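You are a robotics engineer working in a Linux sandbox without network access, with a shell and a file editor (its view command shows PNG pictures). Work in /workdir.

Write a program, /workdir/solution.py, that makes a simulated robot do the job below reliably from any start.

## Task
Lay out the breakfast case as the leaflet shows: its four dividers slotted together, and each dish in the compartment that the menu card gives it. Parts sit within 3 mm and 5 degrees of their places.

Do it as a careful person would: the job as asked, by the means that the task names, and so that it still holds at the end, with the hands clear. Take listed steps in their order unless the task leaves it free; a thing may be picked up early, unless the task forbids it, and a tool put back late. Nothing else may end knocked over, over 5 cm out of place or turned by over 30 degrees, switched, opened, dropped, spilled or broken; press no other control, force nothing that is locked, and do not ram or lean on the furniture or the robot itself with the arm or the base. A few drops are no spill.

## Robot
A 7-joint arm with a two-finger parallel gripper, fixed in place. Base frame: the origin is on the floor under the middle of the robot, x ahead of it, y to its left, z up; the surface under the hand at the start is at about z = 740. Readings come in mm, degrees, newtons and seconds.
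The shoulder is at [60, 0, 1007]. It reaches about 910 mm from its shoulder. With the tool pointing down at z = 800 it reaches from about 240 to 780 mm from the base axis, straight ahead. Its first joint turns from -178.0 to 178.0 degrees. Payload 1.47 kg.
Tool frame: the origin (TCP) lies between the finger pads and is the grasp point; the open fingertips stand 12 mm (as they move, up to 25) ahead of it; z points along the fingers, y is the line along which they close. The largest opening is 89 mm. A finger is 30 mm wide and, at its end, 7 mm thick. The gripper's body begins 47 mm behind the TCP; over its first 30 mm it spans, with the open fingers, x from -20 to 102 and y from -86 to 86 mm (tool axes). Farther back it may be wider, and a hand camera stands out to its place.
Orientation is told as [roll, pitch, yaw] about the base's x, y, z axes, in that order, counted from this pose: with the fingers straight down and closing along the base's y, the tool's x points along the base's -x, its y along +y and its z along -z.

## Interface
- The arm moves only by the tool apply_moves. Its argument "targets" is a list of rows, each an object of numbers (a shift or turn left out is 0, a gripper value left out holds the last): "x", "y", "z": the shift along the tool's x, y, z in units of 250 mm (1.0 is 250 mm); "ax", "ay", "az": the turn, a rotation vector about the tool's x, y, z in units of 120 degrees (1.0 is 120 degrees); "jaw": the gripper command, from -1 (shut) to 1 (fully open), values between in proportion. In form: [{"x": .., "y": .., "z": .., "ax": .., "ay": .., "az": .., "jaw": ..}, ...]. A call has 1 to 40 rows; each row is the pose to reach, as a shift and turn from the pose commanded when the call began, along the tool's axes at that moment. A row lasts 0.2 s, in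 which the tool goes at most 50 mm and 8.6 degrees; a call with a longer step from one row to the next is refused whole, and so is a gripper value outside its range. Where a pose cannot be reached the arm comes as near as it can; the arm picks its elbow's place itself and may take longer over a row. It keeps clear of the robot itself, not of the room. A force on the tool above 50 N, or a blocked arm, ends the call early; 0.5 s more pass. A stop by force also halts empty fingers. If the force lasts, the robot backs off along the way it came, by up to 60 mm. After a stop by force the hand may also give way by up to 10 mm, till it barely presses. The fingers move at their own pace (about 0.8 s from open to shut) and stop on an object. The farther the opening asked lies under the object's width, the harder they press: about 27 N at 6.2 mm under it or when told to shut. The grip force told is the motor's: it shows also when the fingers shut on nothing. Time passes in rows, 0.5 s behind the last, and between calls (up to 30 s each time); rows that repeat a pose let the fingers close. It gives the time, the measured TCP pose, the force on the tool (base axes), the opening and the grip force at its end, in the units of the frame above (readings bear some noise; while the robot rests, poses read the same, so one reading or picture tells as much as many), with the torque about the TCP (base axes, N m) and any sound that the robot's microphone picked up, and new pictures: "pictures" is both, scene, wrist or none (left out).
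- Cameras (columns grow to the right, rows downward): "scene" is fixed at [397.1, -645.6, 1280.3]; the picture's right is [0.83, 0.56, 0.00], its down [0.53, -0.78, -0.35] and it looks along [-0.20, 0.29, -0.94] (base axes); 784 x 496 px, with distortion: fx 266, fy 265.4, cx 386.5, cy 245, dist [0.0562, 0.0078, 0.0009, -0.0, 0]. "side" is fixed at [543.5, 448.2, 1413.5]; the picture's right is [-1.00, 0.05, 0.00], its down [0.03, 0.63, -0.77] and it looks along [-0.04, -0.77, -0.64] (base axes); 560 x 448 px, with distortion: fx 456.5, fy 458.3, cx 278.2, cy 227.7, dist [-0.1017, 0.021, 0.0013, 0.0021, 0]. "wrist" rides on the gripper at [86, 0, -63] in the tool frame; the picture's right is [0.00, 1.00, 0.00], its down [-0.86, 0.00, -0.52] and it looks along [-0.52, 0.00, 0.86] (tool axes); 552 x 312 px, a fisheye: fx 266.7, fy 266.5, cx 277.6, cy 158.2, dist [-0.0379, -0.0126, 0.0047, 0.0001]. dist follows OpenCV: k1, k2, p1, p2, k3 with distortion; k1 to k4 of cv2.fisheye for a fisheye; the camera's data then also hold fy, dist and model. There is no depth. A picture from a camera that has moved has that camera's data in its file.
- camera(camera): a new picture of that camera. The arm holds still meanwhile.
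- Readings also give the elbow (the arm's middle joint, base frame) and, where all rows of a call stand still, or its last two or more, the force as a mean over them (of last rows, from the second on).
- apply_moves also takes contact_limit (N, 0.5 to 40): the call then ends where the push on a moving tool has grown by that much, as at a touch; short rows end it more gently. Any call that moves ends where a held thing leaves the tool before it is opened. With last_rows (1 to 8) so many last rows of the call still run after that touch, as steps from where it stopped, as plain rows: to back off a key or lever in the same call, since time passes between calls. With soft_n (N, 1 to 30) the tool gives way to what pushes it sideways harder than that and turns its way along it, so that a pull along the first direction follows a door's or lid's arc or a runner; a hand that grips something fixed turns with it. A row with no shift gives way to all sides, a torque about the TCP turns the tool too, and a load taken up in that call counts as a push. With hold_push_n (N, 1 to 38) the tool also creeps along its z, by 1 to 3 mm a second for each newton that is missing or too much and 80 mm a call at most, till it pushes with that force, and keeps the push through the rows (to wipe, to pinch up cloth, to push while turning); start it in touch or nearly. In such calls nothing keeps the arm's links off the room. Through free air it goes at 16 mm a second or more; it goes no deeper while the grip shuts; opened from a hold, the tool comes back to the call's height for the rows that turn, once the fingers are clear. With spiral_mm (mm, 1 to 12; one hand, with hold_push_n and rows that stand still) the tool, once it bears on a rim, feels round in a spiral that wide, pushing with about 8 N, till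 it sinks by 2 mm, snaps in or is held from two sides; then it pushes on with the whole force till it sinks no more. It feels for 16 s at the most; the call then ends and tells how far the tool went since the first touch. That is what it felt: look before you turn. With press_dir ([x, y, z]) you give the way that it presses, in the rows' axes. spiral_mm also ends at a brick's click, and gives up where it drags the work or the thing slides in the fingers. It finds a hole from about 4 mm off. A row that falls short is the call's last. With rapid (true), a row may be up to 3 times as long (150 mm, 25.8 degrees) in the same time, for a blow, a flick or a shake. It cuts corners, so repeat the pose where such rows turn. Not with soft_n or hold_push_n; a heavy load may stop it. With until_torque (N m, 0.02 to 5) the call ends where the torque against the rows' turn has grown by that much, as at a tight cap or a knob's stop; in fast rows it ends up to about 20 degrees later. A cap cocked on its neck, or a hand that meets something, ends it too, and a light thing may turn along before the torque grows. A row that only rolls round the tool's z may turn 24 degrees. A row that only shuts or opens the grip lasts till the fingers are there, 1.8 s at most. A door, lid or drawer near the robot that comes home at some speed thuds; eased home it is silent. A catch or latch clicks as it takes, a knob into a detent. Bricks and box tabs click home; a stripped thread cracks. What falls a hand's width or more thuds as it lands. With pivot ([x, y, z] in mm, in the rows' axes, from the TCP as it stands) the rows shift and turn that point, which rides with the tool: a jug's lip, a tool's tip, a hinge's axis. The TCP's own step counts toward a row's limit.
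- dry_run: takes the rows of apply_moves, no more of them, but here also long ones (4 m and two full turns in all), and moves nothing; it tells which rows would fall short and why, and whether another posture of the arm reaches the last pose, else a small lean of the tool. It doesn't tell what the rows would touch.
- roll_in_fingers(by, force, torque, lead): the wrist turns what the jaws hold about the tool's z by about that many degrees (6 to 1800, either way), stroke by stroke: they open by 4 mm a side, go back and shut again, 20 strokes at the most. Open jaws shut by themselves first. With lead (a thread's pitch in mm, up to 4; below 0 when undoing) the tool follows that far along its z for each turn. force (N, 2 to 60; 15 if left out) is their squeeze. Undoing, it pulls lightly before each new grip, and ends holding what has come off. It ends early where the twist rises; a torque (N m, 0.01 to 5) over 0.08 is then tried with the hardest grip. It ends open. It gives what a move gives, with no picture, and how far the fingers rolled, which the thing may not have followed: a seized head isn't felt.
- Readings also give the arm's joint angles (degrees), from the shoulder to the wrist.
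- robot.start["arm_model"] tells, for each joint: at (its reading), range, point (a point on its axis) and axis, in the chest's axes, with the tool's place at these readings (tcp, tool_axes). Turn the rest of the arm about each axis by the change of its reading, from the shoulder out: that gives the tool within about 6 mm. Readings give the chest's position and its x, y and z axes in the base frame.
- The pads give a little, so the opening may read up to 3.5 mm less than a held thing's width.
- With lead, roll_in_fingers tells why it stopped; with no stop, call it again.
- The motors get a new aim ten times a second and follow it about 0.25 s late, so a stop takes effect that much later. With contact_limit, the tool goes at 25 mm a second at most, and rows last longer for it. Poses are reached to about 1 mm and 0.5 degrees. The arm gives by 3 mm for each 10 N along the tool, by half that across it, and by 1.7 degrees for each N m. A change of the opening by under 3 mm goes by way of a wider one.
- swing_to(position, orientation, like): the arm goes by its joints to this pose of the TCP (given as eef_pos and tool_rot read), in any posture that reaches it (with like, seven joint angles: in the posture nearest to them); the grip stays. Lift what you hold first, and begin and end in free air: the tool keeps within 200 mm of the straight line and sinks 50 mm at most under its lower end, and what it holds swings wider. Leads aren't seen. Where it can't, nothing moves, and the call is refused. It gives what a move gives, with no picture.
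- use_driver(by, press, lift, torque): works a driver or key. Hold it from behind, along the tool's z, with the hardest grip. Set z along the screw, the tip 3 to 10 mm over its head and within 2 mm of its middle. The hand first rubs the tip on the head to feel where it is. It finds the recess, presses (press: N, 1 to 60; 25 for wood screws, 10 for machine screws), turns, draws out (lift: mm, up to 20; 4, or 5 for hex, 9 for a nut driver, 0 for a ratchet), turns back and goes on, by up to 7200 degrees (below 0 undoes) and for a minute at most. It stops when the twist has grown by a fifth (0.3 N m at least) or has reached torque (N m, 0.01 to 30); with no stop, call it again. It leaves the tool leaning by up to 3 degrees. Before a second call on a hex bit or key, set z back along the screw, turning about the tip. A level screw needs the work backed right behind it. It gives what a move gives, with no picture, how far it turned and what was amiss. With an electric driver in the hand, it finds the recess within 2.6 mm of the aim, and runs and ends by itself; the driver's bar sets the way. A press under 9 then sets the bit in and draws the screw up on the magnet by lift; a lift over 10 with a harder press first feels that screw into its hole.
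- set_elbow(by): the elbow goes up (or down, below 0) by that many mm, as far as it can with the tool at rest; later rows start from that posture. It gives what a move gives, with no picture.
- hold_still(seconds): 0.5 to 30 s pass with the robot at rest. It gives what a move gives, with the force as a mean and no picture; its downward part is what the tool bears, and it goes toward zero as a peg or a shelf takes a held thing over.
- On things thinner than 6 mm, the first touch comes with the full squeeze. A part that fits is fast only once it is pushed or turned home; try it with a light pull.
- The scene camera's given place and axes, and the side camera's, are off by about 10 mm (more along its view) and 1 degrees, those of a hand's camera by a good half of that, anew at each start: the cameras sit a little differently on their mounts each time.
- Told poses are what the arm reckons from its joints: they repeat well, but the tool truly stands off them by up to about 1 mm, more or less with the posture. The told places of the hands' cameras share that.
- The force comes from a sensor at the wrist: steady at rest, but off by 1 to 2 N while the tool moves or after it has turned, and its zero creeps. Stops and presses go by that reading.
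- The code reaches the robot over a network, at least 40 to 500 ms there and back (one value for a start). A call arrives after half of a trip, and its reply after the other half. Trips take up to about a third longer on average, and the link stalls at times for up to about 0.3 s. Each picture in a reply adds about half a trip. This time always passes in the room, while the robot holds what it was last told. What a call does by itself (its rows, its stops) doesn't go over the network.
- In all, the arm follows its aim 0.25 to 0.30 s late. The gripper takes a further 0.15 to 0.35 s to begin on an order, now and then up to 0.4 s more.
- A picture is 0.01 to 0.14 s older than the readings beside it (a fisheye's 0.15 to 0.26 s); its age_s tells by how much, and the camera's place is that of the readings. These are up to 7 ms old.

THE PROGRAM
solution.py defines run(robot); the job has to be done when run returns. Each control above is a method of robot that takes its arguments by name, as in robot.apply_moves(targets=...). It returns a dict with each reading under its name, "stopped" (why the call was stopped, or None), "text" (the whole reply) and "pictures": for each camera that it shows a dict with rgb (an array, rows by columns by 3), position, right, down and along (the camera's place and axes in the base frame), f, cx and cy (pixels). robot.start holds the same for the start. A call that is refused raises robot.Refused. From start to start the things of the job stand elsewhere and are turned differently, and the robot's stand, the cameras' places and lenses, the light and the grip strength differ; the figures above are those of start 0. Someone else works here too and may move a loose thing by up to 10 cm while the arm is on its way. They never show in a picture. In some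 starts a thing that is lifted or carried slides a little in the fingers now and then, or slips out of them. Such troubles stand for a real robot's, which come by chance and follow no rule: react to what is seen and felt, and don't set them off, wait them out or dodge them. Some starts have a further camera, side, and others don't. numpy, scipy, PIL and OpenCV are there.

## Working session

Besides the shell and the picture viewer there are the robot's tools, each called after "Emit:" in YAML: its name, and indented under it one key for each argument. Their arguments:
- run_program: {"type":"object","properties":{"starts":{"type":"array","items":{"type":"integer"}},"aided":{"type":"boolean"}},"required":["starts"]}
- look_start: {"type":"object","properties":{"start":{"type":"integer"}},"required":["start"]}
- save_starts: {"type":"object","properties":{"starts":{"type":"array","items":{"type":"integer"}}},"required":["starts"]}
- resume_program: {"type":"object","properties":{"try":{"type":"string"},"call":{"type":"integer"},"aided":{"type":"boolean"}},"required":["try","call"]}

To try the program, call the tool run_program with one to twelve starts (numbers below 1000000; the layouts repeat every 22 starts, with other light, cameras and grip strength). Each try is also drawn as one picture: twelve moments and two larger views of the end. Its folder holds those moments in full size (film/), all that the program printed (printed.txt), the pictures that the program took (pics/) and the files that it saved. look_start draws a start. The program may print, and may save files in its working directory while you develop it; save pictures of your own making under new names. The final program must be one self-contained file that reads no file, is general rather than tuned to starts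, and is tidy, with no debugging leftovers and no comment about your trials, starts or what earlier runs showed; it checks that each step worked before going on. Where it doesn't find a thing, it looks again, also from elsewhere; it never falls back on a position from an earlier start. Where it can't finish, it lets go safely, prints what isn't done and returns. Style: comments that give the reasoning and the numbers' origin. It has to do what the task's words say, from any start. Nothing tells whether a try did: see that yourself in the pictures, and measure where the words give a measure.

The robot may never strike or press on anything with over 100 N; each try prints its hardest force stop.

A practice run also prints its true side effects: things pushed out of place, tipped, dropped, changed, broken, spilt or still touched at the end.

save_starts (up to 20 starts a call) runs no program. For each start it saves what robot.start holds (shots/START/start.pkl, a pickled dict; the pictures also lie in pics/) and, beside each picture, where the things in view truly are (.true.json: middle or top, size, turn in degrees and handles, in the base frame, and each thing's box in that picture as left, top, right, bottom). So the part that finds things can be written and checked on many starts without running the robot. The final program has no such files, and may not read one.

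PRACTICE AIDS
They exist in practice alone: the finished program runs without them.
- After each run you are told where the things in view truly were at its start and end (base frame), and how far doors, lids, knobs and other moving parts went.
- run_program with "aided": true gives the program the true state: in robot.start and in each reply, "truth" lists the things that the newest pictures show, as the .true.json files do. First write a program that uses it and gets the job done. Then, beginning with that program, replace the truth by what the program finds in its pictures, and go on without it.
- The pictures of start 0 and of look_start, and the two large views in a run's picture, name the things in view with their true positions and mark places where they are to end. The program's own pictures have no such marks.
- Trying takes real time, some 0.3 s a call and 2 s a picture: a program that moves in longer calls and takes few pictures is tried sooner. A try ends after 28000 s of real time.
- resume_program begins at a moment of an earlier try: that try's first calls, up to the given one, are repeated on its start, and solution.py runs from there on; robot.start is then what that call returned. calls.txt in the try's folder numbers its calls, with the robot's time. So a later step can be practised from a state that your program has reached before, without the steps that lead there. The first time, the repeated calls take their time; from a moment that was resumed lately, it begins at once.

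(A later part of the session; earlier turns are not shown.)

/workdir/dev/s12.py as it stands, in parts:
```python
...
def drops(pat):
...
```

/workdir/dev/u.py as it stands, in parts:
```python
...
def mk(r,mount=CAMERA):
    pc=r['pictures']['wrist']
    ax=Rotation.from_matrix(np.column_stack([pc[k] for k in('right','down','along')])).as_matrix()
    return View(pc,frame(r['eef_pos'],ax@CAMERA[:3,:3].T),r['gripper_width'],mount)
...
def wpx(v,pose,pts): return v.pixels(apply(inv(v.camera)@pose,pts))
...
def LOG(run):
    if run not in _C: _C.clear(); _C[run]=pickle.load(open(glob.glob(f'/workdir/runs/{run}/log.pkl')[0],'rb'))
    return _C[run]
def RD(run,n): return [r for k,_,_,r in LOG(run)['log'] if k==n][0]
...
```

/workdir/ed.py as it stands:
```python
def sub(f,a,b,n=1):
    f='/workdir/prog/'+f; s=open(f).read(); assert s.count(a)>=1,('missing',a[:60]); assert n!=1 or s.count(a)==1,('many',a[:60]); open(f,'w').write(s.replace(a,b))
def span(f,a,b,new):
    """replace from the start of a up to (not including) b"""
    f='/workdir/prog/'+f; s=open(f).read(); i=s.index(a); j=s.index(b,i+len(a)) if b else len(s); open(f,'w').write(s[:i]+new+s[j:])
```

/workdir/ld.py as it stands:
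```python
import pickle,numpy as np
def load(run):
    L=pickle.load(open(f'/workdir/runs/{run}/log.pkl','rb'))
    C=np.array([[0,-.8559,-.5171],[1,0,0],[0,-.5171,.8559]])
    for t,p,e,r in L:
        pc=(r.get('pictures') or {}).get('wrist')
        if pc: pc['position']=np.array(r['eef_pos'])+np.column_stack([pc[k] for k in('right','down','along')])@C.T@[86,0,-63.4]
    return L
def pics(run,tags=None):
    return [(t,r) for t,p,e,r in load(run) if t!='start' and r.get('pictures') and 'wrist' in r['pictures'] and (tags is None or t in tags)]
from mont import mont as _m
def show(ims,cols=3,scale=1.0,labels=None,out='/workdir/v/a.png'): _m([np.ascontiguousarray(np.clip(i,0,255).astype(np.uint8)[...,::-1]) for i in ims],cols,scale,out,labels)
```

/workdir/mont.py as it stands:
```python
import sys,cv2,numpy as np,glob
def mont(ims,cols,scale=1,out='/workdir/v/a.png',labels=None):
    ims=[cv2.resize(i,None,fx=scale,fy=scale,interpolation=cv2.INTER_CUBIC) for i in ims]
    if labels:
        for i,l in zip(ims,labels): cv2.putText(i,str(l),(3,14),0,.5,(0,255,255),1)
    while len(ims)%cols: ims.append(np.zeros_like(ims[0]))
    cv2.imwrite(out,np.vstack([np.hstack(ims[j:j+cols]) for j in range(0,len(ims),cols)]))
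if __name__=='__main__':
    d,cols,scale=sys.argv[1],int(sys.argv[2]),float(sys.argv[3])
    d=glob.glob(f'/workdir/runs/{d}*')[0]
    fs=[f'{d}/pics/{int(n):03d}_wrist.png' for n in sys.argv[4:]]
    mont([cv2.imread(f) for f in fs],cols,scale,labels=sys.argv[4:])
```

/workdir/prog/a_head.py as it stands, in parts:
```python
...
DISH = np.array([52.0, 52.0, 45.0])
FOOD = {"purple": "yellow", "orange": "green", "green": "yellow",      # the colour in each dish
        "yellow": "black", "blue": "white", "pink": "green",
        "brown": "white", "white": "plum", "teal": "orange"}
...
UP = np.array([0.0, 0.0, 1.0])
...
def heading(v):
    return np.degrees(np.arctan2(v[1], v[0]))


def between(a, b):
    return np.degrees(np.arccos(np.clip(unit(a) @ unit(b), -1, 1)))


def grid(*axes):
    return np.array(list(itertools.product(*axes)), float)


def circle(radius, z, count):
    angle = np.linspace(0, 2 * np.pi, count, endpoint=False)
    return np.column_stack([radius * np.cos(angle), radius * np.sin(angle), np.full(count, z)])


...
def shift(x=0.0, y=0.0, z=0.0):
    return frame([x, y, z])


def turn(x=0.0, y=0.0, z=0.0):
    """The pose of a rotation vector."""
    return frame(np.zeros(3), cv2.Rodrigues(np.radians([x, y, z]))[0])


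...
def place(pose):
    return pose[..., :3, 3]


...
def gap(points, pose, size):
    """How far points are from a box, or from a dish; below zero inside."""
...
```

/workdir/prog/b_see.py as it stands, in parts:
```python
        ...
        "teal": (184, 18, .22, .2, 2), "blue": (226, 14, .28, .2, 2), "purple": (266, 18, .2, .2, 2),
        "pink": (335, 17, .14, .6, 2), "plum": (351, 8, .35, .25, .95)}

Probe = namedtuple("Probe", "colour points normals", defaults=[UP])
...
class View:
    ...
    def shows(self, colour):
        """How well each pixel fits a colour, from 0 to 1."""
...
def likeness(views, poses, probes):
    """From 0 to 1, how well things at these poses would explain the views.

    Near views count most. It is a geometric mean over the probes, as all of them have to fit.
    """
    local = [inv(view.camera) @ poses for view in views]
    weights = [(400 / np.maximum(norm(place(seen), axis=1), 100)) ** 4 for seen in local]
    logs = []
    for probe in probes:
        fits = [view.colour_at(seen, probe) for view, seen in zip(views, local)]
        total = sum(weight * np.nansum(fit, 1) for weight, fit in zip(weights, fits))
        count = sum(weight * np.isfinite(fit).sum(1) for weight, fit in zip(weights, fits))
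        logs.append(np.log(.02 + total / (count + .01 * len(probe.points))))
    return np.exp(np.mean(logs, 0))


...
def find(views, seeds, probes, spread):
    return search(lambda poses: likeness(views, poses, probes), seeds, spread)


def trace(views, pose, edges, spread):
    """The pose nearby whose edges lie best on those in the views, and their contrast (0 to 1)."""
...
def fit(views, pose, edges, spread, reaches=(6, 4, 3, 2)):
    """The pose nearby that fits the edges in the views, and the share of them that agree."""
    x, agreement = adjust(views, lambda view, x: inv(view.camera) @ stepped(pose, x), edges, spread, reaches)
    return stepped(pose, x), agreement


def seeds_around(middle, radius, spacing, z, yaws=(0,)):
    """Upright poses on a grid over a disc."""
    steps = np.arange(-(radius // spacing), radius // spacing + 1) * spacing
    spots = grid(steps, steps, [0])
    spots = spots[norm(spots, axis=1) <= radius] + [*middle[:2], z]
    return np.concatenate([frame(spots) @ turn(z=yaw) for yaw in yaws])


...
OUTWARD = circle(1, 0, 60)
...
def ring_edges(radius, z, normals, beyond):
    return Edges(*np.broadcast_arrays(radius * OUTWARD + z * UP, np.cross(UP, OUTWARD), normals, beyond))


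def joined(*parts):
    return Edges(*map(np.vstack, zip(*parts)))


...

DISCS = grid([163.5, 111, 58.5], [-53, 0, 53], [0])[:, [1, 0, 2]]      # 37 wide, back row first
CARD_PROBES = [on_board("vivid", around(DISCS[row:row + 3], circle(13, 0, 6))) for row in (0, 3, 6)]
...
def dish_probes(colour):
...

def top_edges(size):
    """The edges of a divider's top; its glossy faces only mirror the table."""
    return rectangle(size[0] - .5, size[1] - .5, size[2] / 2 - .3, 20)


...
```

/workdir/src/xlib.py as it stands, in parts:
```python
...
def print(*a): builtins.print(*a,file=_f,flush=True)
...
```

```bash
cd /workdir; cat dev/debug.py dev/drop1.py dev/u.py dev/sum.py dev/sh.py dev/s12.py ed.py; ls runs | tail -30; ls dev
```

```text
# ===== development only =====
import pickle as _pk, traceback as _tb, time as _tm
np.set_printoptions(suppress=True, linewidth=200)
_f = open('out.txt', 'w'); _LOG = []; _S = {'truth': [], 'all': {}, 'n': 0}
def _p(*a): print(*a, file=_f, flush=True)
class _Proxy:
    def __init__(s, r): s._r = r; s.start = r.start; s.Refused = r.Refused
    def __getattr__(s, name):
        def call(**kw):
            try: r = getattr(s._r, name)(**kw)
            except s.Refused as e: _p('  REFUSED', name, str(e)[:150]); raise
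            _S['n'] += 1
            if r.get('pictures'): _S['truth'] = r.get('truth', []); _S['pic'] = _S['n']
            _LOG.append((_S['n'], name, {k: v for k, v in kw.items() if k != 'targets'}, r))
            snd = [l for l in r['text'].split('\n') if 'sound' in l or 'heard' in l]
            if r['stopped'] or snd or 'contact_limit' in kw or 'out of reach' in r['text']:
                _p('  #%d t%.0f' % (_S['n'], r['t']), r['eef_pos'], 'F', r['wrist_force'], 'M', r['moment'], 'w', r['gripper_width'], (r['stopped'] or '')[:50], snd or '', 'OUTOFREACH' if 'out of reach' in r['text'] else '')
            return r
        return call
def _err(pose, kinds=('dish', 'divider', 'case', 'holder')):
    c = [o for o in _S['truth'] if o['name'].endswith(kinds)]
    if not c: return ''
    o = min(c, key=lambda o: norm(np.array(o['centre']) - place(pose)))
    d = pose[:3, :3].T @ (place(pose) - o['centre'])
    if norm(d) > 40: return ''
    return '%s err %s %s tilt %s' % (o['name'][:9], d.round(1), '' if 'dish' in o['name'] else round((heading(pose[:3, 0]) - o['yaw'] + 90) % 180 - 90, 1), o['tilt'])
def _wrapf(name):
    f = globals()[name]
    def g(*a, **k):
        r = f(*a, **k)
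        d = step_between(a[1], r[0]).round(1) if name != 'find' else ''
        _p('   ', name, '#%d' % _S.get('pic', 0), place(r[0]).round(), d, 'q%.2f' % r[1], _err(r[0], ('case',)) if name == 'fit' else _err(r[0], ('dish', 'divider')))
        return r
    globals()[name] = g
for _n in ('find', 'trace', 'fit'): _wrapf(_n)
def _short(x):
    if isinstance(x, np.ndarray) and x.shape == (4, 4): return str(step_between(np.eye(4), x).round(1))
    if isinstance(x, (tuple, list)): return ' '.join(map(_short, x))
    return '%.1f' % x if isinstance(x, float) else str(x) if isinstance(x, (str, int, bool)) else ''
def _wrapm(cls, name):
    f = getattr(cls, name)
    def g(self, *a, **k):
        _p(name, _short([x for x in a if isinstance(x, str)]), '#%d cpu%.0f' % (_S['n'], _tm.process_time()), coordinates(self.arm.pose).round())
        _S['job'] = self
        if name.startswith('lay_') or name.startswith('recover'):
            st = {k: v for k, v in vars(self).items() if k not in ('arm', 'views')}
            _S.setdefault('states', {})[_S['n']] = _pk.dumps((st, {k: v for k, v in vars(self.arm).items() if k not in ('robot', 'reading')}))
        try: r = f(self, *a, **k)
        except Trouble as e: _p('  TROUBLE in', name, e); raise
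        if name == 'calibrate': _p('  mount', step_between(CAMERA, self.arm.mount).round(2), _err(self.case, ('case',)))
        if isinstance(r, float): _p('  ->', _short(r))
        return r
    setattr(cls, name, g)
for _c in Job.__mro__[:-1]:
    for _n, _v in list(vars(_c).items()):
        if callable(_v) and _n not in ('__init__', 'obstacles', 'awkwardness', 'travel', 'seek', 'note_case', 'follow_case', 'cell', 'best_grip', 'spot', 'find_dish', 'find_board', 'plan_dish', 'plan_divider'): _wrapm(_c, _n)
_run = run
def run(robot):
    try: _run(_Proxy(robot))
    except Exception: _p(_tb.format_exc()); print('EXC', _tb.format_exc()[-200:])
    finally:
        j = _S.get('job')
        _p('END t', _LOG[-1][3]['t'], 'calls', _S['n'], 'cpu', _tm.process_time())
        _pk.dump(dict(log=_LOG, mount=j.arm.mount, case=j.case, menu=j.menu, things=j.things, states=_S.get('states')), open('log.pkl', 'wb'))


# data collection: drop things on the way
_rng = np.random.default_rng()
_follow = Arm.follow; _grip = Arm.grip; _D = {'k': 0, 'when': None, 'which': (int(_rng.integers(2)), 2 + int(_rng.integers(2)))}
def _grip2(self, width):
    _grip(self, width)
    _D['when'] = int(_rng.choice([0, 1, 1] if width > 30 else [1, 1, 2, 2])) if width > 30 or _D['k'] in _D['which'] else None
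    _D['k'] += 1
def _follow2(self, poses, **o):
    if len(self.load) and _D['when'] is not None:
        _D['when'] -= 1
        if _D['when'] < 0:
            _D['when'] = None
            n = len(poses); j = int(_rng.integers(max(1, min(2, n - 1)), n + 1)); poses = np.array(poses)[:j + 3]
            kick = _rng.choice([-1, 1]) * _rng.uniform(0, 30) * (self.opening > 30)
            poses = np.array([*poses, *[poses[-1]] * (j + 3 - len(poses))])
            if n < 6: poses = np.array([p @ shift(y=kick * max(0, i - j + 1)) for i, p in enumerate(poses)])
            rows = [dict(zip(("x", "y", "z", "ax", "ay", "az"), row), jaw=2 * (self.opening + 9 * (i >= j)) / WIDEST - 1) for i, row in enumerate((step_between(self.pose, poses) / np.repeat([250, 120], 3)).tolist())]
            self.reading = self.robot.apply_moves(targets=rows[:40]); self.pose = poses[:40][-1]; self.opening += 9
            _p('  #%d t0 [0,0,0] held thing row %d' % (_S['n'], j))
            raise Slipped("it slipped out")
    return _follow(self, poses, **o)
Arm.follow = _follow2; Arm.grip = _grip2
import sys,glob,os,time; sys.path[:0]=['/workdir','/workdir/dev']
exec(''.join(open(f).read() for f in sorted(glob.glob('/workdir/prog/[a-y]_*.py'))))
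from dr import *
def mk(r,mount=CAMERA):
    pc=r['pictures']['wrist']
    ax=Rotation.from_matrix(np.column_stack([pc[k] for k in('right','down','along')])).as_matrix()
    return View(pc,frame(r['eef_pos'],ax@CAMERA[:3,:3].T),r['gripper_width'],mount)
def tp(o): return shift(*o['centre'])@turn(z=o['yaw'])
def wpx(v,pose,pts): return v.pixels(apply(inv(v.camera)@pose,pts))
def d6(a,b):
    d=inv(a)@b; return np.r_[place(d),Rotation.from_matrix(d[:3,:3]).as_rotvec(degrees=True)]
CAL=pickle.load(open('/workdir/dev/cal.pkl','rb'))
def nearest(r,name):
    c=[o for o in r['truth'] if o['name'].endswith(name)]
    return min(c,key=lambda o:norm(np.array(o['centre'])[:2]-r['eef_pos'][:2])) if c else None
def rep(tag,E,extra=''):
    E=np.array(E); print(tag,len(E),'mean',E.mean(0).round(2),'sd',E.std(0).round(2),'min',E.min(0).round(2),'max',E.max(0).round(2),extra)
rnd=np.random.default_rng(1)
_C={}
def LOG(run):
    if run not in _C: _C.clear(); _C[run]=pickle.load(open(glob.glob(f'/workdir/runs/{run}/log.pkl')[0],'rb'))
    return _C[run]
def RD(run,n): return [r for k,_,_,r in LOG(run)['log'] if k==n][0]
def V(run,n): return mk(RD(run,n),LOG(run)['mount'])
def PN(run): return [k for k,_,_,r in LOG(run)['log'] if r.get('pictures')]
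import sys,glob,re,numpy as np
for d in sorted(glob.glob(f'/workdir/runs/{sys.argv[1]}*'),key=lambda d:(d.split('start')[0],int(re.findall(r'start(\d+)',d)[0]))):
    try: L=open(d+'/out.txt').read().split('\n')
    except: continue
    cur='';out=[];ins=[];ph='';last=''
    for l in L:
        l=re.sub(' +',' ',l)
        if l.startswith('lay_'): cur=l.split()[1]
        if l and l[0]!=' ': ph=l.split()[0]; ins+=[[]]*(ph=='slot_in')
        m=re.match(r' #(\d+) t\d+ \[(.*?)\]',l)
        if m and ph=='slot_in': ins[-1].append(round(float(m[2].split(',')[2])))
        if 'held thing' in l: out.append(f'SLIP {cur} #{m[1]} [{m[2]}] '+re.findall(r'row \d+',l)[0])
        if 'TROUBLE' in l:
            msg=' '.join(l.split()[3:])
            if msg!=last and 'slipped' not in msg: out.append(cur+': '+msg)
            last=msg
        else: last=''
        if any(k in l for k in('REFUSED','OUTOF','Error')): out.append(cur+':'+l[:110])
        if l.startswith(('recover','right_','nudge')): out.append(' '.join(l.split()[:3]))
        if l.startswith('END'): out.append('t'+l.split()[2])
    print(d.split('/')[-1],str(ins).replace(' ',''),'; '.join(out))
from u import *
ims=[];lab=[]
for a in sys.argv[2:]:
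    run,ns=a.split(':')
    for n in ns.split(','):
        n=int(n); n=PN(run)[n] if n<0 else n
        ims.append(RD(run,n)['pictures']['wrist']['rgb']*1.2); lab.append(f'{run} {n}')
show(ims,3,float(sys.argv[1]),lab)
from u import *
import re
def drops(pat):
    for d in sorted(glob.glob(f'/workdir/runs/{pat}*')):
        R=d.split('/')[-1]; cur=None
        for l in open(d+'/out.txt'):
            if l.startswith('lay_'): cur=l.split()[1]
            if l.startswith('look_round'):
                n=int(re.findall(r'#(\d+)',l)[0]); ns=[k for k in PN(R) if k>n][:4]; ns=[k for k in ns if RD(R,k)['gripper_width']>85]
                at=np.array(RD(R,n)['eef_pos'])
                c=[o for k in ns[::-1] for o in RD(R,k)['truth'] if cur+' di' in o['name'] and not('divider' in o['name'] and o['tilt']<3 and o['centre'][2]==761)]
                yield R,cur,ns,at,(c[0] if c else None)
if __name__=='__main__':
    for R,cur,ns,at,o in drops(sys.argv[1]):
        if not o or o['tilt']>5 or o['centre'][2]!=762: print(R[9:],cur,ns,o and ((o['centre']-at)[:2].round(),o['foot_top_z'],o['yaw'],o['tilt'],o['size']))
def sub(f,a,b,n=1):
    f='/workdir/prog/'+f; s=open(f).read(); assert s.count(a)>=1,('missing',a[:60]); assert n!=1 or s.count(a)==1,('many',a[:60]); open(f,'w').write(s.replace(a,b))
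def span(f,a,b,new):
    """replace from the start of a up to (not including) b"""
    f='/workdir/prog/'+f; s=open(f).read(); i=s.index(a); j=s.index(b,i+len(a)) if b else len(s); open(f,'w').write(s[:i]+new+s[j:])
009_start47
009_start50
009_start52
009_start53
009_start54
009_start58
009_start59
009_start62
009_start63
009_start65
010_start18
010_start4
011_start17
011_start18
011_start52
011_start54
011_start58
011_start63
011_start70
011_start71
011_start72
011_start73
011_start74
011_start75
012_start17
012_start70
012_start76
012_start77
012_start78
012_start84
cal.pkl
core.py
debug.py
dr.py
drop1.py
mounts.pkl
p1.py
s1.py
s10.py
s11.py
s12.py
s2.py
s3.py
s4.py
s5.py
s6.py
s7.py
s8.py
s9.py
sh.py
sum.py
t1.py
t2.py
t3.py
t4.py
t5.py
t6.py
t7.py
t8.py
t9.py
u.py
```

```bash
cd /workdir; grep -n -A32 "lay_dish brown" runs/012_start78/out.txt | cut -c1-190 | head -50; echo; grep -n -A22 "lay_dish teal" runs/012_start70/out.txt | cut -c1-190; cat dev/dr.py
```

```text
157:lay_dish brown #273 cpu19 [   6.  596.  930. -130.   -0.   -0.]
158-take_dish brown #273 cpu19 [   6.  596.  930. -130.   -0.   -0.]
159-    find #277 [ 582. -186.  762.]  q0.87 brown dis err [ 0.8 -0.1  0.5]  tilt 0
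160-    trace #277 [ 582. -186.  762.] [-0.3  0.2  0.   0.   0.   0. ] q0.72 brown dis err [0.5 0.1 0.5]  tilt 0
161-  #279 t510 [582.2, -186.8, 809.8] F [0.2, -0.2, 1.0] M [0.02, -0.01, -0.01] w 69.9 stopped in row 4: the force on the tool changed by  
162-    find #283 [ 582. -186.  762.]  q0.87 brown dis err [0.9 0.2 0.5]  tilt 0
163-    trace #283 [ 581. -186.  762.] [-0.8  0.1  0.   0.   0.   0. ] q0.72 brown dis err [0.1 0.3 0.5]  tilt 0
164-  #285 t517 [582.4, -186.4, 809.9] F [-0.2, -0.6, 0.5] M [0.06, -0.06, -0.01] w 69.9 stopped in row 4: the force on the tool changed by  
165-    find #289 [ 582. -186.  762.]  q0.86 brown dis err [1.  0.1 0.5]  tilt 0
166-    trace #289 [ 581. -186.  762.] [-0.8 -0.   0.   0.   0.   0. ] q0.73 brown dis err [0.2 0.1 0.5]  tilt 0
167-  #291 t525 [581.7, -186.6, 810.1] F [-0.1, 0.0, 0.4] M [0.0, 0.01, 0.01] w 69.9 stopped in row 4: the force on the tool changed by  
168-    find #295 [ 581. -186.  762.]  q0.86 brown dis err [ 0.4 -0.1  0.5]  tilt 0
169-    trace #295 [ 581. -186.  762.] [-0.2  0.1  0.   0.   0.   0. ] q0.73 brown dis err [0.2 0.  0.5]  tilt 0
170-  #297 t531 [581.2, -186.6, 810.0] F [0.2, -0.1, 0.3] M [0.04, 0.04, 0.01] w 69.9 stopped in row 4: the force on the tool changed by  
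171-    find #301 [ 580. -187.  762.]  q0.85 brown dis err [-0.9 -0.5  0.5]  tilt 0
172-    trace #301 [ 581. -186.  762.] [1.  0.5 0.  0.  0.  0. ] q0.72 brown dis err [ 0.1 -0.1  0.5]  tilt 0
173-  #303 t538 [580.9, -186.5, 809.9] F [-0.1, -0.3, 0.6] M [0.05, 0.02, 0.01] w 69.9 stopped in row 4: the force on the tool changed by  
174-  TROUBLE in take_dish it did not come between the fingers
175-  TROUBLE in lay_dish it did not come between the fingers
176-END t 543.4 calls 307 cpu 20.366552245

134:lay_dish teal #234 cpu18 [-26. 546. 930. 130.  -0.  -0.]
135-take_dish teal #234 cpu18 [-26. 546. 930. 130.  -0.  -0.]
136-    find #237 [386.   9. 762.]  q0.89 teal dish err [-0.9 -0.9  0.5]  tilt 0
137-    trace #237 [387.  10. 762.] [0.6 0.8 0.  0.  0.  0. ] q0.79 teal dish err [-0.3 -0.2  0.5]  tilt 0
138-  #239 t484 [385.9, 10.3, 806.7] F [-0.7, -0.3, 1.4] M [0.08, -0.02, 0.02] w 70.0 stopped in row 4: the force on the tool changed by  
139-    find #243 [387.   9. 762.]  q0.88 teal dish err [ 0.3 -1.1  0.5]  tilt 0
140-    trace #243 [387.  10. 762.] [-0.5  0.8  0.   0.   0.   0. ] q0.81 teal dish err [-0.2 -0.3  0.5]  tilt 0
141-  #245 t492 [386.8, 10.1, 806.8] F [-0.8, 0.1, 1.5] M [0.07, 0.02, 0.04] w 70.0 stopped in row 4: the force on the tool changed by  
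142-    find #249 [387.   9. 762.]  q0.87 teal dish err [-0.2 -1.   0.5]  tilt 0
143-    trace #249 [387.  10. 762.] [-0.1  0.9  0.   0.   0.   0. ] q0.80 teal dish err [-0.4 -0.1  0.5]  tilt 0
144-  #251 t499 [386.0, 9.6, 806.4] F [-0.5, -0.2, 1.2] M [0.06, -0.02, 0.02] w 70.0 stopped in row 4: the force on the tool changed by  
145-    find #255 [388.   9. 762.]  q0.88 teal dish err [ 0.8 -0.9  0.5]  tilt 0
146-    trace #255 [387.  10. 762.] [-0.7  0.7  0.   0.   0.   0. ] q0.81 teal dish err [ 0.1 -0.2  0.5]  tilt 0
147-  #257 t507 [386.8, 10.0, 806.8] F [-0.5, -0.1, 1.2] M [0.05, 0.01, 0.02] w 70.0 stopped in row 4: the force on the tool changed by  
148-    find #261 [387.   9. 762.]  q0.87 teal dish err [ 0.  -1.3  0.5]  tilt 0
149-    trace #261 [387.  10. 762.] [-0.1  1.   0.   0.   0.   0. ] q0.80 teal dish err [-0.  -0.4  0.5]  tilt 0
150-  #263 t514 [387.1, 9.6, 806.2] F [-0.3, -0.2, 1.2] M [0.05, -0.01, 0.01] w 70.0 stopped in row 4: the force on the tool changed by  
151-  TROUBLE in take_dish it did not come between the fingers
152-  TROUBLE in lay_dish it did not come between the fingers
153-lay_dish white #264 cpu19 [  2. 327. 806.   2.  -0.  -0.]
154-take_dish white #264 cpu19 [  2. 327. 806.   2.  -0.  -0.]
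155-    find #268 [ 526. -117.  762.]  q0.91 white dis err [-1.2 -0.4  0.5]  tilt 0
156-    trace #268 [ 526. -117.  762.] [0.4 0.7 0.  0.  0.  0. ] q0.72 white dis err [-0.8  0.3  0.5]  tilt 0
import cv2,numpy as np
def canvas(view,k=2,gain=1.3):
    return cv2.resize(np.clip(view.picture['rgb']*gain,0,255).astype(np.uint8),None,fx=k,fy=k,interpolation=cv2.INTER_CUBIC)
def dots(im,px,col=(0,255,0),k=2,r=1):
    for p in np.reshape(px,(-1,2)):
        if np.abs(p).max()<3000: cv2.circle(im,tuple(np.round(((p+.5)*k-.5)*16).astype(int)),int(r*16),col,-1,cv2.LINE_AA,4)
    return im
import sys; sys.path[:0]=['/workdir','/workdir/dev']
from ld import *
import glob,os,time
RUNS=sorted(os.path.basename(d) for d in glob.glob('/workdir/runs/009*'))
MOUNTS=pickle.load(open('/workdir/dev/mounts.pkl','rb'))
np.set_printoptions(suppress=True,linewidth=200)
def lines(im,view,pts,col=(0,255,0),k=2):
    pts=np.array(pts,float); q=np.concatenate([np.linspace(a,b,12) for a,b in zip(pts[:-1],pts[1:])])
    cv2.polylines(im,[np.round(((view.pixels(q)+.5)*k-.5)*16).astype(np.int32)],False,col,1,cv2.LINE_AA,4)
def boxlines(im,view,pose,size,col=(0,255,0),k=2):
    h=np.array(size)/2; f=lambda p:np.array(p)*h@pose[:3,:3].T+pose[:3,3]
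    for z in(-1,1): lines(im,view,f([(-1,-1,z),(1,-1,z),(1,1,z),(-1,1,z),(-1,-1,z)]),col,k)
    for x in(-1,1):
        for y in(-1,1): lines(im,view,f([(x,y,-1),(x,y,1)]),col,k)
```

View /workdir/start0/pics/000_scene.png

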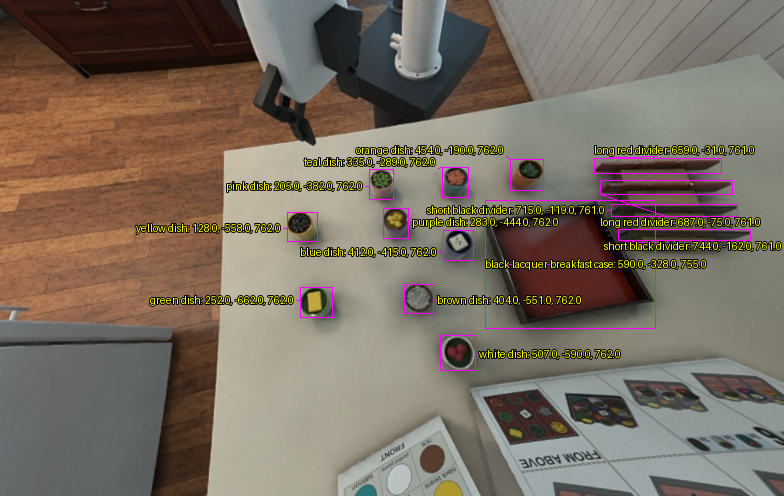

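```bash
cd /workdir/dev; python3 sh.py 1 012_start78:277,283 012_start70:237; cat ../ld.py | head -40
```

```text
import pickle,numpy as np
def load(run):
    L=pickle.load(open(f'/workdir/runs/{run}/log.pkl','rb'))
    C=np.array([[0,-.8559,-.5171],[1,0,0],[0,-.5171,.8559]])
    for t,p,e,r in L:
        pc=(r.get('pictures') or {}).get('wrist')
        if pc: pc['position']=np.array(r['eef_pos'])+np.column_stack([pc[k] for k in('right','down','along')])@C.T@[86,0,-63.4]
    return L
def pics(run,tags=None):
    return [(t,r) for t,p,e,r in load(run) if t!='start' and r.get('pictures') and 'wrist' in r['pictures'] and (tags is None or t in tags)]
from mont import mont as _m
def show(ims,cols=3,scale=1.0,labels=None,out='/workdir/v/a.png'): _m([np.ascontiguousarray(np.clip(i,0,255).astype(np.uint8)[...,::-1]) for i in ims],cols,scale,out,labels)
```

View /workdir/v/a.png

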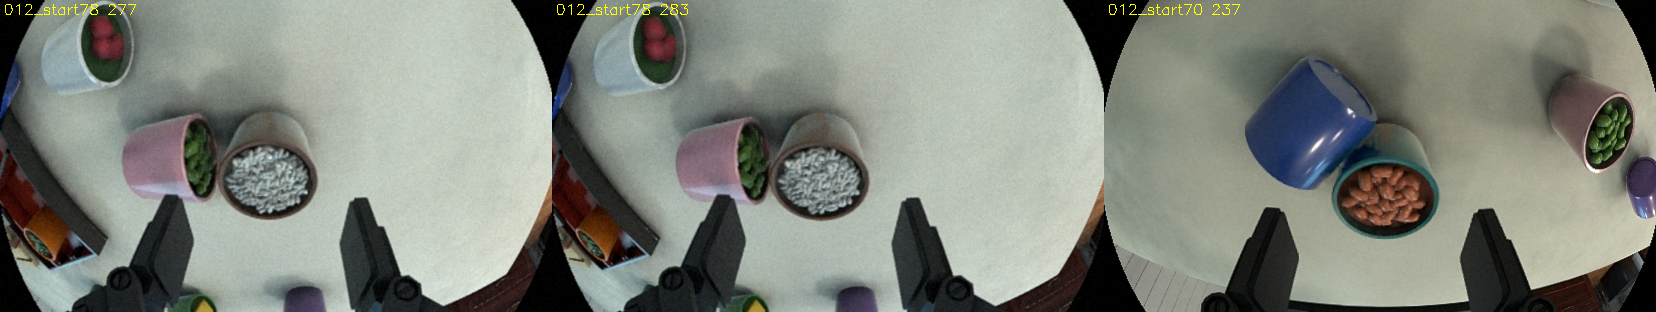

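```bash
cd /workdir; cat > /tmp/e.py <<'E'
from ed import *
sub('a_head.py','''def grid(*axes):''','''def tilt(pose):
    return np.degrees(np.arccos(np.clip(pose[..., 2, 2], -1, 1)))


def grid(*axes):''')
span('a_head.py','def between(a, b):','def tilt(pose)','')
sub('b_see.py','''    Near views count most. It is a geometric mean over the probes, as all of them have to fit.
''','''    Near views count most. It is a geometric mean over the probes, as all of them have to fit;
    one that no view shows counts as a poor fit.
''')
sub('b_see.py','''        logs.append(np.log(.02 + total / (count + .01 * len(probe.points))))''','''        doubt = .01 * len(probe.points)
        logs.append(np.log(.02 + (total + .25 * doubt) / (count + doubt)))''')
sub('b_see.py','''DISCS = grid''','''FALLEN_EDGES = joined(*(ring_edges(25.8, 22.4, *faces) for faces in ((UP, -UP), (OUTWARD - .07 * UP, UP))),
                      *(ring_edges(21.8, -22.5, *faces) for faces in ((-UP, OUTWARD - .07 * UP), (OUTWARD - .07 * UP, -UP))),
                      *(ring_edges(24.3 + .07 * z, z, OUTWARD - .07 * UP, np.roll(OUTWARD - .07 * UP, side, 0))._replace(tangents=UP + .07 * OUTWARD)
                        for z in np.linspace(-18, 18, 14) for side in (-1, 1)))

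DISCS = grid''')
sub('b_see.py','''def top_edges(size):''','''def fallen_probes(colour):
    """A dish from any side."""
    top, outward = DISH[2] / 2, circle(1, 0, 12)
    return [Probe(colour, np.vstack([circle(23, 18, 12), circle(22, 6, 12)]), np.vstack([outward, outward])),
            Probe(colour, np.vstack([circle(21, -6, 12), circle(20, -17, 12), circle(14, -top, 12)]),
                  np.vstack([outward, outward, np.tile(-UP, (12, 1))])),
            Probe(FOOD[colour], np.vstack([circle(11, top - 1, 8), circle(4, top - 1, 3)]))]


def top_edges(size):''')
E
python3 /tmp/e.py 2>&1 || PYTHONPATH=. python3 /tmp/e.py; grep -n "between(" prog/*.py | grep -v step_between
cat > dev/mkdrops.py <<'E'
from s12 import *
D=[]
for R,cur,ns,at,o in drops(sys.argv[1]):
    L=LOG(R); D.append(dict(run=R,cur=cur,rs=[RD(R,n) for n in ns],ns=ns,at=at,o=o,mount=L['mount'],case=L['case'],things=L['things']))
pickle.dump(D,open(f'/workdir/dev/drops{sys.argv[1]}.pkl','wb')); print(len(D))
E
cd dev; python3 mkdrops.py 012
cat > f1.py <<'E'
from u import *
D=pickle.load(open('drops012.pkl','rb'))
ims=[];lab=[]
for i,d in enumerate(D):
    o=d['o']
    if d['cur'] in('white','brown','teal') and o and o['tilt']>20:
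        for r in d['rs']:
            v=mk(r,d['mount']); c=wpx(v,shift(*o['centre']),np.zeros((1,3)))[0]
            ims.append(cv2.resize(cv2.getRectSubPix(r['pictures']['wrist']['rgb'],(110,110),tuple(map(float,c))),None,fx=1.7,fy=1.7)*1.2); lab.append(f"{i} {o['tilt']}")
show(ims,8,1,lab)
E
python3 f1.py
```

```text
63
```

View /workdir/v/a.png

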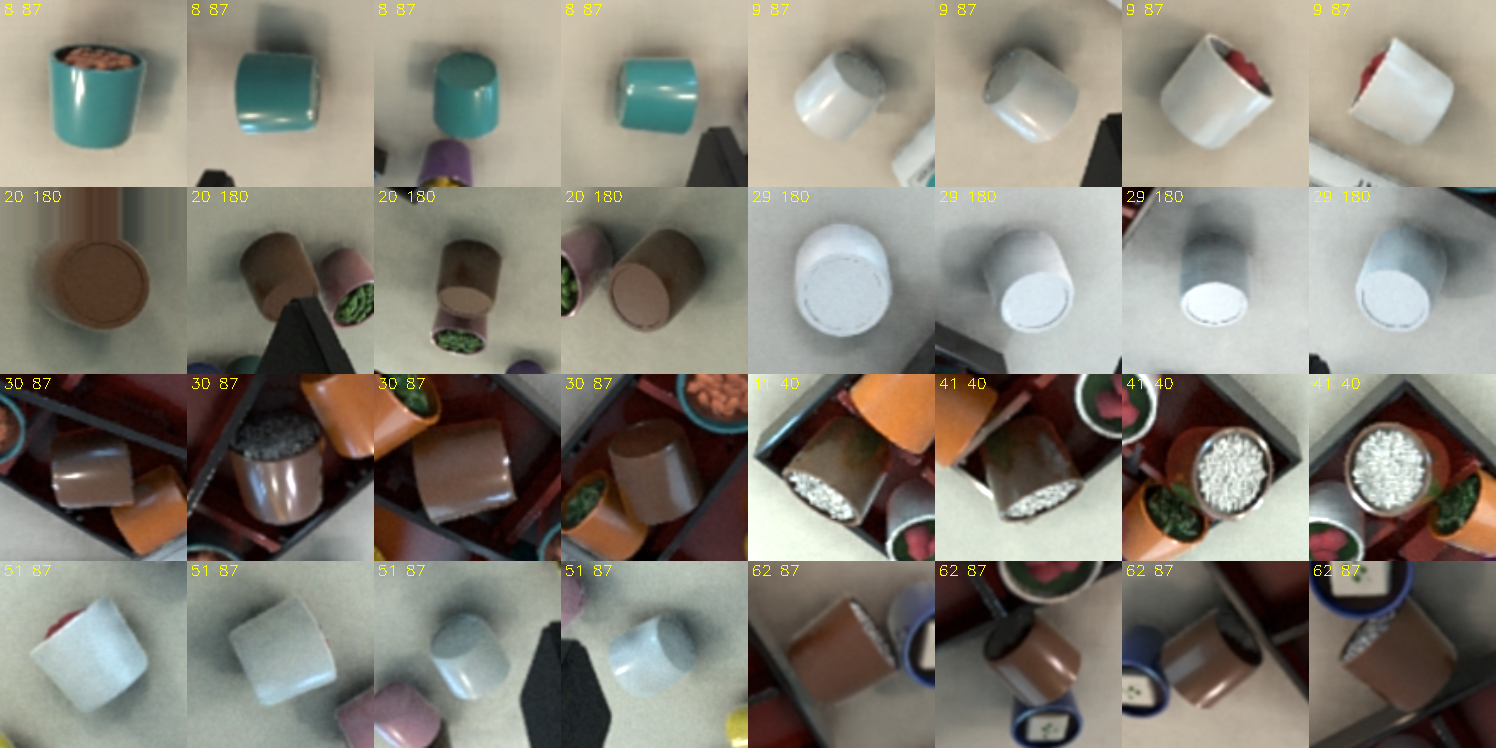

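```bash
cd /workdir; export PYTHONPATH=/workdir; cat > /tmp/e.py <<'E'
from ed import *
sub('b_see.py','''"plum": (351, 8, .35, .25, .95)}''','''"plum": (351, 8, .35, .25, .95), "china": (215, 30, .1, .6, 2)}''')
span('b_see.py','def fallen_probes(colour):','def top_edges','''def fallen_probes(colour):
    """A dish from any side. White china is a little bluer than the table."""
    top, outward, glaze = DISH[2] / 2, circle(1, 0, 12), "china" if colour == "white" else colour
    return [Probe(glaze, np.vstack([circle(24, 19, 12), circle(23, 6, 12)]), np.vstack([outward, outward])),
            Probe(glaze, np.vstack([circle(22, -6, 12), circle(21, -19, 12), circle(14, -top, 12)]),
                  np.vstack([outward, outward, np.tile(-UP, (12, 1))])),
            Probe(FOOD[colour], np.vstack([circle(11, top - 1, 8), circle(4, top - 1, 3)]))]


def find_fallen(views, spots, colour):
    """A dish near one of these spots, however it lies, and how sure that is (0 to 1).

    Its colour tells where it is, but hardly how it is turned: the outline decides that.
    """
    probes = fallen_probes(colour)
    attitudes = np.array([turn(z=yaw) @ turn(y=lean) for lean, count in ((0, 1), (45, 4), (87, 8), (180, 1))
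                          for yaw in range(0, 360, 360 // count)])
    scores = likeness(views, spots, [Probe(probes[0].colour, grid([-12, 12], [-12, 12], [-15, 0]))])
    spots = spots[np.argsort(-scores)[:150]]
    guesses = sorted((find(views, spots @ attitude, probes, [4, 4, 4, 8, 8, 0]) for attitude in attitudes),
                     key=lambda guess: -guess[1])
    traced = [trace(views, pose, FALLEN_EDGES, [2.5, 2.5, 2.5, 8, 8, 0]) for pose, _ in guesses[:14]]
    return guesses, traced


''')
E
python3 /tmp/e.py; cd dev
cat > f2.py <<'E'
from u import *
D=pickle.load(open('drops012.pkl','rb'))
for i,d in enumerate(D):
    o=d['o']
    if d['cur'] not in FOOD or not o or i%4: continue
    vs=[mk(r,d['mount']) for r in d['rs']]
    spots=np.concatenate([seeds_around(d['at'],250,10,z) for z in(763,776,795)])
    t=time.time(); G,T=find_fallen(vs,spots,d['cur']); t=time.time()-t
    L=[likeness(vs,p[None],fallen_probes(d['cur']))[0] for p,_ in T]
    k=np.argsort([-q for _,q in T])[:4]
    print(i,d['cur'],o['tilt'],o['centre'][2],'t%.1f'%t,' | '.join('#%d %.2f>%.2f e%.2f d%.0f t%.0f y%.0f'%(j,G[j][1],L[j],T[j][1],norm(place(T[j][0])-o['centre']),tilt(T[j][0]),heading(T[j][0][:3,2])) for j in k))
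E
python3 f2.py
```

```text
Traceback (most recent call last):
  File "/workdir/dev/f2.py", line 1, in <module>
    from u import *
  File "/workdir/dev/u.py", line 2, in <module>
    exec(''.join(open(f).read() for f in sorted(glob.glob('/workdir/prog/[a-y]_*.py'))))
    ~~~~^^^^^^^^^^^^^^^^^^^^^^^^^^^^^^^^^^^^^^^^^^^^^^^^^^^^^^^^^^^^^^^^^^^^^^^^^^^^^^^^
  File "<string>", line 11, in <module>
ModuleNotFoundError: No module named 'cv2'
```

```bash
cd /workdir/dev; echo $PYTHONPATH; python3 f2.py
```

```text
4 purple 0 762.0 t3.9 #13 0.34>0.28 e0.62 d6 t167 y87 | #4 0.62>0.58 e0.62 d3 t6 y176 | #0 0.72>0.63 e0.61 d3 t4 y-131 | #2 0.68>0.61 e0.59 d3 t11 y-81
8 teal 87 765.0 t3.5 #0 0.85>0.83 e0.68 d1 t88 y126 | #1 0.85>0.83 e0.67 d1 t88 y126 | #2 0.75>0.80 e0.67 d2 t88 y126 | #13 0.24>0.23 e0.51 d9 t85 y34
16 pink 0 762.0 t4.1 #0 0.73>0.62 e0.58 d1 t1 y-86 | #2 0.69>0.62 e0.57 d2 t8 y176 | #1 0.70>0.63 e0.56 d1 t1 y-109 | #13 0.39>0.29 e0.56 d5 t172 y-57
20 brown 180 763.0 t3.8 #13 0.61>0.58 e0.70 d2 t178 y-96 | #5 0.86>0.29 e0.55 d8 t84 y-102 | #6 0.86>0.53 e0.41 d16 t64 y-125 | #12 0.73>0.64 e0.36 d26 t51 y166
24 purple 87 765.0 t4.2 #0 0.90>0.89 e0.74 d1 t87 y-136 | #1 0.90>0.89 e0.73 d1 t87 y-136 | #3 0.62>0.86 e0.64 d1 t86 y-138 | #2 0.63>0.87 e0.62 d1 t88 y-136
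28 teal 0 770.0 t4.2 #3 0.56>0.38 e0.70 d1 t1 y-127 | #5 0.50>0.47 e0.69 d11 t51 y50 | #7 0.48>0.38 e0.67 d14 t49 y-128 | #8 0.47>0.46 e0.66 d10 t48 y57
36 pink 87 764.0 t3.8 #0 0.86>0.85 e0.62 d2 t88 y73 | #1 0.86>0.85 e0.62 d2 t88 y73 | #2 0.79>0.84 e0.58 d1 t88 y74 | #3 0.70>0.81 e0.56 d1 t87 y71
40 white 0 770.0 t2.7 #4 0.73>0.51 e0.56 d247 t43 y122 | #0 0.78>0.60 e0.56 d269 t11 y-91 | #2 0.74>0.39 e0.53 d252 t42 y125 | #12 0.47>0.45 e0.52 d249 t78 y91
44 green 87 765.0 t4.0 #2 0.76>0.74 e0.71 d1 t87 y-79 | #0 0.79>0.74 e0.70 d1 t87 y-78 | #1 0.77>0.74 e0.69 d1 t87 y-80 | #3 0.67>0.73 e0.68 d1 t87 y-81
48 blue 87 765.0 t4.0 #12 0.57>0.53 e0.55 d4 t145 y93 | #0 0.76>0.52 e0.53 d12 t97 y1 | #9 0.66>0.60 e0.50 d8 t79 y174 | #10 0.63>0.58 e0.48 d8 t76 y170
56 purple 0 762.0 t4.1 #13 0.37>0.30 e0.65 d6 t165 y-15 | #0 0.75>0.70 e0.64 d3 t4 y-162 | #4 0.68>0.68 e0.61 d2 t5 y-158 | #2 0.72>0.67 e0.59 d2 t5 y-108
60 teal 0 770.0 t4.3 #2 0.63>0.45 e0.69 d2 t5 y-173 | #0 0.64>0.46 e0.68 d2 t5 y-174 | #1 0.63>0.46 e0.65 d3 t6 y-65 | #4 0.61>0.50 e0.65 d3 t4 y53
```

```bash
cd /workdir; cat > /tmp/e.py <<'E'
from ed import *
span('b_see.py','def find_fallen(','def top_edges','''def find_fallen(views, spots, colour):
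    """A dish near one of these spots, however it lies, and how sure that is (0 to 1).

    Its colours tell where it is, but hardly how it is turned: the outline decides that.
    """
    probes = fallen_probes(colour)
    guesses = [find(views, spots, dish_probes(colour)[:-1], [4, 4, 4, 0, 0, 0])]
    blobs = likeness(views, spots, [Probe(probes[0].colour, grid([-12, 12], [-12, 12], [-15, 0]))])
    for lean, count in ((0, 1), (45, 4), (LYING, 8), (180, 1)):
        guesses += [find(views, spots[np.argsort(-blobs)[:150]] @ turn(z=yaw) @ turn(y=lean), probes, [4, 4, 4, 6, 6, 0])
                    for yaw in range(0, 360, 360 // count)]
    poses, contrasts = zip(*(trace(views, pose, FALLEN_EDGES, [2.5, 2.5, 2.5, 7, 7, 0]) for pose, _ in guesses))
    scores = contrasts * likeness(views, np.array(poses), probes) ** .15
    return poses[scores.argmax()], scores.max()


''')
sub('a_head.py','''FOOD = {''','''LYING = 87                        # the tilt of a dish on its side, as it narrows toward its foot
FOOD = {''')
E
python3 /tmp/e.py; cd dev
cat > f2.py <<'E'
from u import *
from multiprocessing import Pool
D=pickle.load(open('drops012.pkl','rb'))
def f(i):
    d=D[i];o=d['o']
    if d['cur'] not in FOOD: return ''
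    vs=[mk(r,d['mount']) for r in d['rs']]
    spots=np.concatenate([seeds_around(d['at'],250,10,z) for z in(763,773,795)])
    for n in('leaflet','menu card'): spots=spots[gap(place(spots),*d['things'][n])>15]
    p,q=find_fallen(vs,spots,d['cur'])
    if not o: return '%d %s none q%.2f'%(i,d['cur'],q)
    e=norm(place(p)-o['centre']); dt=tilt(p)-o['tilt']
    return '%d %s t%d z%d r%.0f: q%.2f d%.0f dt%.0f%s'%(i,d['cur'][:3],o['tilt'],o['centre'][2],norm((o['centre']-d['at'])[:2]),q,e,dt,' <<<'*int(e>4 or abs(dt)>9))
with Pool(2) as P: print(' | '.join(filter(None,P.map(f,range(len(D))))))
E
time OMP_NUM_THREADS=1 python3 f2.py
```

```text
2 gre t0 z770 r23: q0.63 d1 dt2 | 3 ora t87 z773 r53: q0.73 d1 dt0 | 4 pur t0 z762 r50: q0.59 d2 dt5 | 5 pin t87 z765 r53: q0.56 d1 dt2 | 6 blu t0 z770 r54: q0.63 d1 dt1 | 7 yel t87 z765 r117: q0.63 d1 dt-0 | 8 tea t87 z765 r83: q0.66 d1 dt1 | 9 whi t87 z765 r66: q0.62 d278 dt10 <<< | 10 bro t0 z770 r9: q0.71 d2 dt1 | 13 gre t87 z772 r92: q0.74 d2 dt3 | 14 ora t87 z772 r14: q0.73 d2 dt-0 | 15 pur t87 z765 r75: q0.71 d1 dt1 | 16 pin t0 z762 r11: q0.55 d1 dt2 | 17 blu t87 z765 r221: q0.62 d8 dt72 <<< | 18 yel t87 z765 r130: q0.56 d1 dt-4 | 19 whi t0 z770 r2: q0.67 d2 dt3 | 20 bro t180 z763 r153: q0.64 d2 dt-1 | 22 gre t87 z765 r79: q0.58 d2 dt-2 | 23 ora t87 z773 r65: q0.69 d2 dt3 | 24 pur t87 z765 r98: q0.72 d1 dt-0 | 25 pin t87 z765 r124: q0.56 d1 dt2 | 26 blu t87 z765 r66: q0.71 d0 dt-0 | 27 yel t87 z773 r38: q0.79 d1 dt-0 | 28 tea t0 z770 r1: q0.66 d1 dt1 | 29 whi t180 z762 r70: q0.51 d189 dt-84 <<< | 30 bro t87 z773 r41: q0.53 d8 dt77 <<< | 33 gre t0 z770 r9: q0.63 d1 dt0 | 34 ora t84 z776 r104: q0.74 d2 dt2 | 35 pur t0 z770 r11: q0.62 d1 dt0 | 36 pin t87 z764 r47: q0.61 d2 dt1 | 37 blu t87 z765 r91: q0.74 d1 dt1 | 38 yel t0 z762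 r55: q0.63 d1 dt2 | 39 tea t0 z770 r2: q0.69 d1 dt1 | 40 whi t0 z770 r6: q0.62 d1 dt1 | 41 bro t40 z779 r2: q0.75 d1 dt-1 | 44 gre t87 z765 r62: q0.67 d1 dt0 | 45 ora t0 z770 r63: q0.73 d3 dt3 | 46 pur t0 z762 r50: q0.60 d2 dt5 | 47 pin t87 z765 r86: q0.55 d222 dt-85 <<< | 48 blu t87 z765 r76: q0.49 d14 dt83 <<< | 49 yel t87 z764 r85: q0.70 d2 dt1 | 50 tea t0 z762 r23: q0.60 d2 dt4 | 51 whi t87 z765 r117: q0.42 d333 dt11 <<< | 54 gre t87 z765 r79: q0.51 d1 dt-3 | 55 ora t0 z770 r8: q0.75 d1 dt1 | 56 pur t0 z762 r56: q0.60 d2 dt4 | 57 pin t87 z765 r116: q0.49 d2 dt-1 | 58 blu t0 z762 r23: q0.62 d2 dt1 | 59 yel t87 z765 r50: q0.64 d1 dt1 | 60 tea t0 z770 r0: q0.61 d2 dt4 | 61 whi t0 z770 r5: q0.67 d2 dt2 | 62 bro t87 z765 r54: q0.52 d2 dt-2
real	1m54.792s
user	3m32.818s
sys	0m6.086s
```

```bash
cd /workdir/dev; cat > f3.py <<'E'
from u import *
D=pickle.load(open('drops012.pkl','rb'))
ims=[];lab=[]
for i,k,c in((9,0,'china'),(29,1,'china'),(51,1,'china'),(47,1,'pink')):
    d=D[i]; v=mk(d['rs'][k],d['mount']); m=np.nan_to_num(v.shows(c))
    ims+=[v.picture['rgb']*1.1,np.dstack([m*255]*3)]; lab+=[str(i),c]
    for r in d['rs']:
        v=mk(r,d['mount']); o=[o for o in r['truth'] if o['name'].startswith(d['cur']+' dish')]
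        if o:
            p=wpx(v,shift(*o[0]['centre']),np.zeros((1,3)))[0].round().astype(int); print(i,o[0]['centre'],np.median(v.hsv[p[1]-8:p[1]+8,p[0]-8:p[0]+8].reshape(-1,3),0).round(2))
show(ims,4,.7,lab)
E
python3 f3.py
```

```text
9 [714.0, -143.0, 765.0] [213.66   0.12   1.19]
9 [714.0, -143.0, 765.0] [199.13   0.04   0.95]
9 [714.0, -143.0, 765.0] [220.34   0.02   0.98]
9 [714.0, -143.0, 765.0] [214.7    0.15   1.23]
29 [588.0, -102.0, 762.0] [214.34   0.07   1.2 ]
29 [588.0, -102.0, 762.0] [214.23   0.07   1.18]
29 [588.0, -102.0, 762.0] [213.58   0.04   0.73]
29 [588.0, -102.0, 762.0] [208.33   0.07   1.16]
51 [687.0, -105.0, 765.0] [211.76   0.12   1.24]
51 [687.0, -105.0, 765.0] [93.11  0.02  0.95]
51 [687.0, -105.0, 765.0] [208.6    0.03   0.87]
51 [687.0, -105.0, 765.0] [208.91   0.14   1.13]
47 [601.0, -129.0, 765.0] [315.16   0.22   1.04]
47 [601.0, -129.0, 765.0] [334.21   0.27   0.91]
47 [601.0, -129.0, 765.0] [331.26   0.25   0.88]
47 [601.0, -129.0, 765.0] [319.03   0.2    0.92]
```

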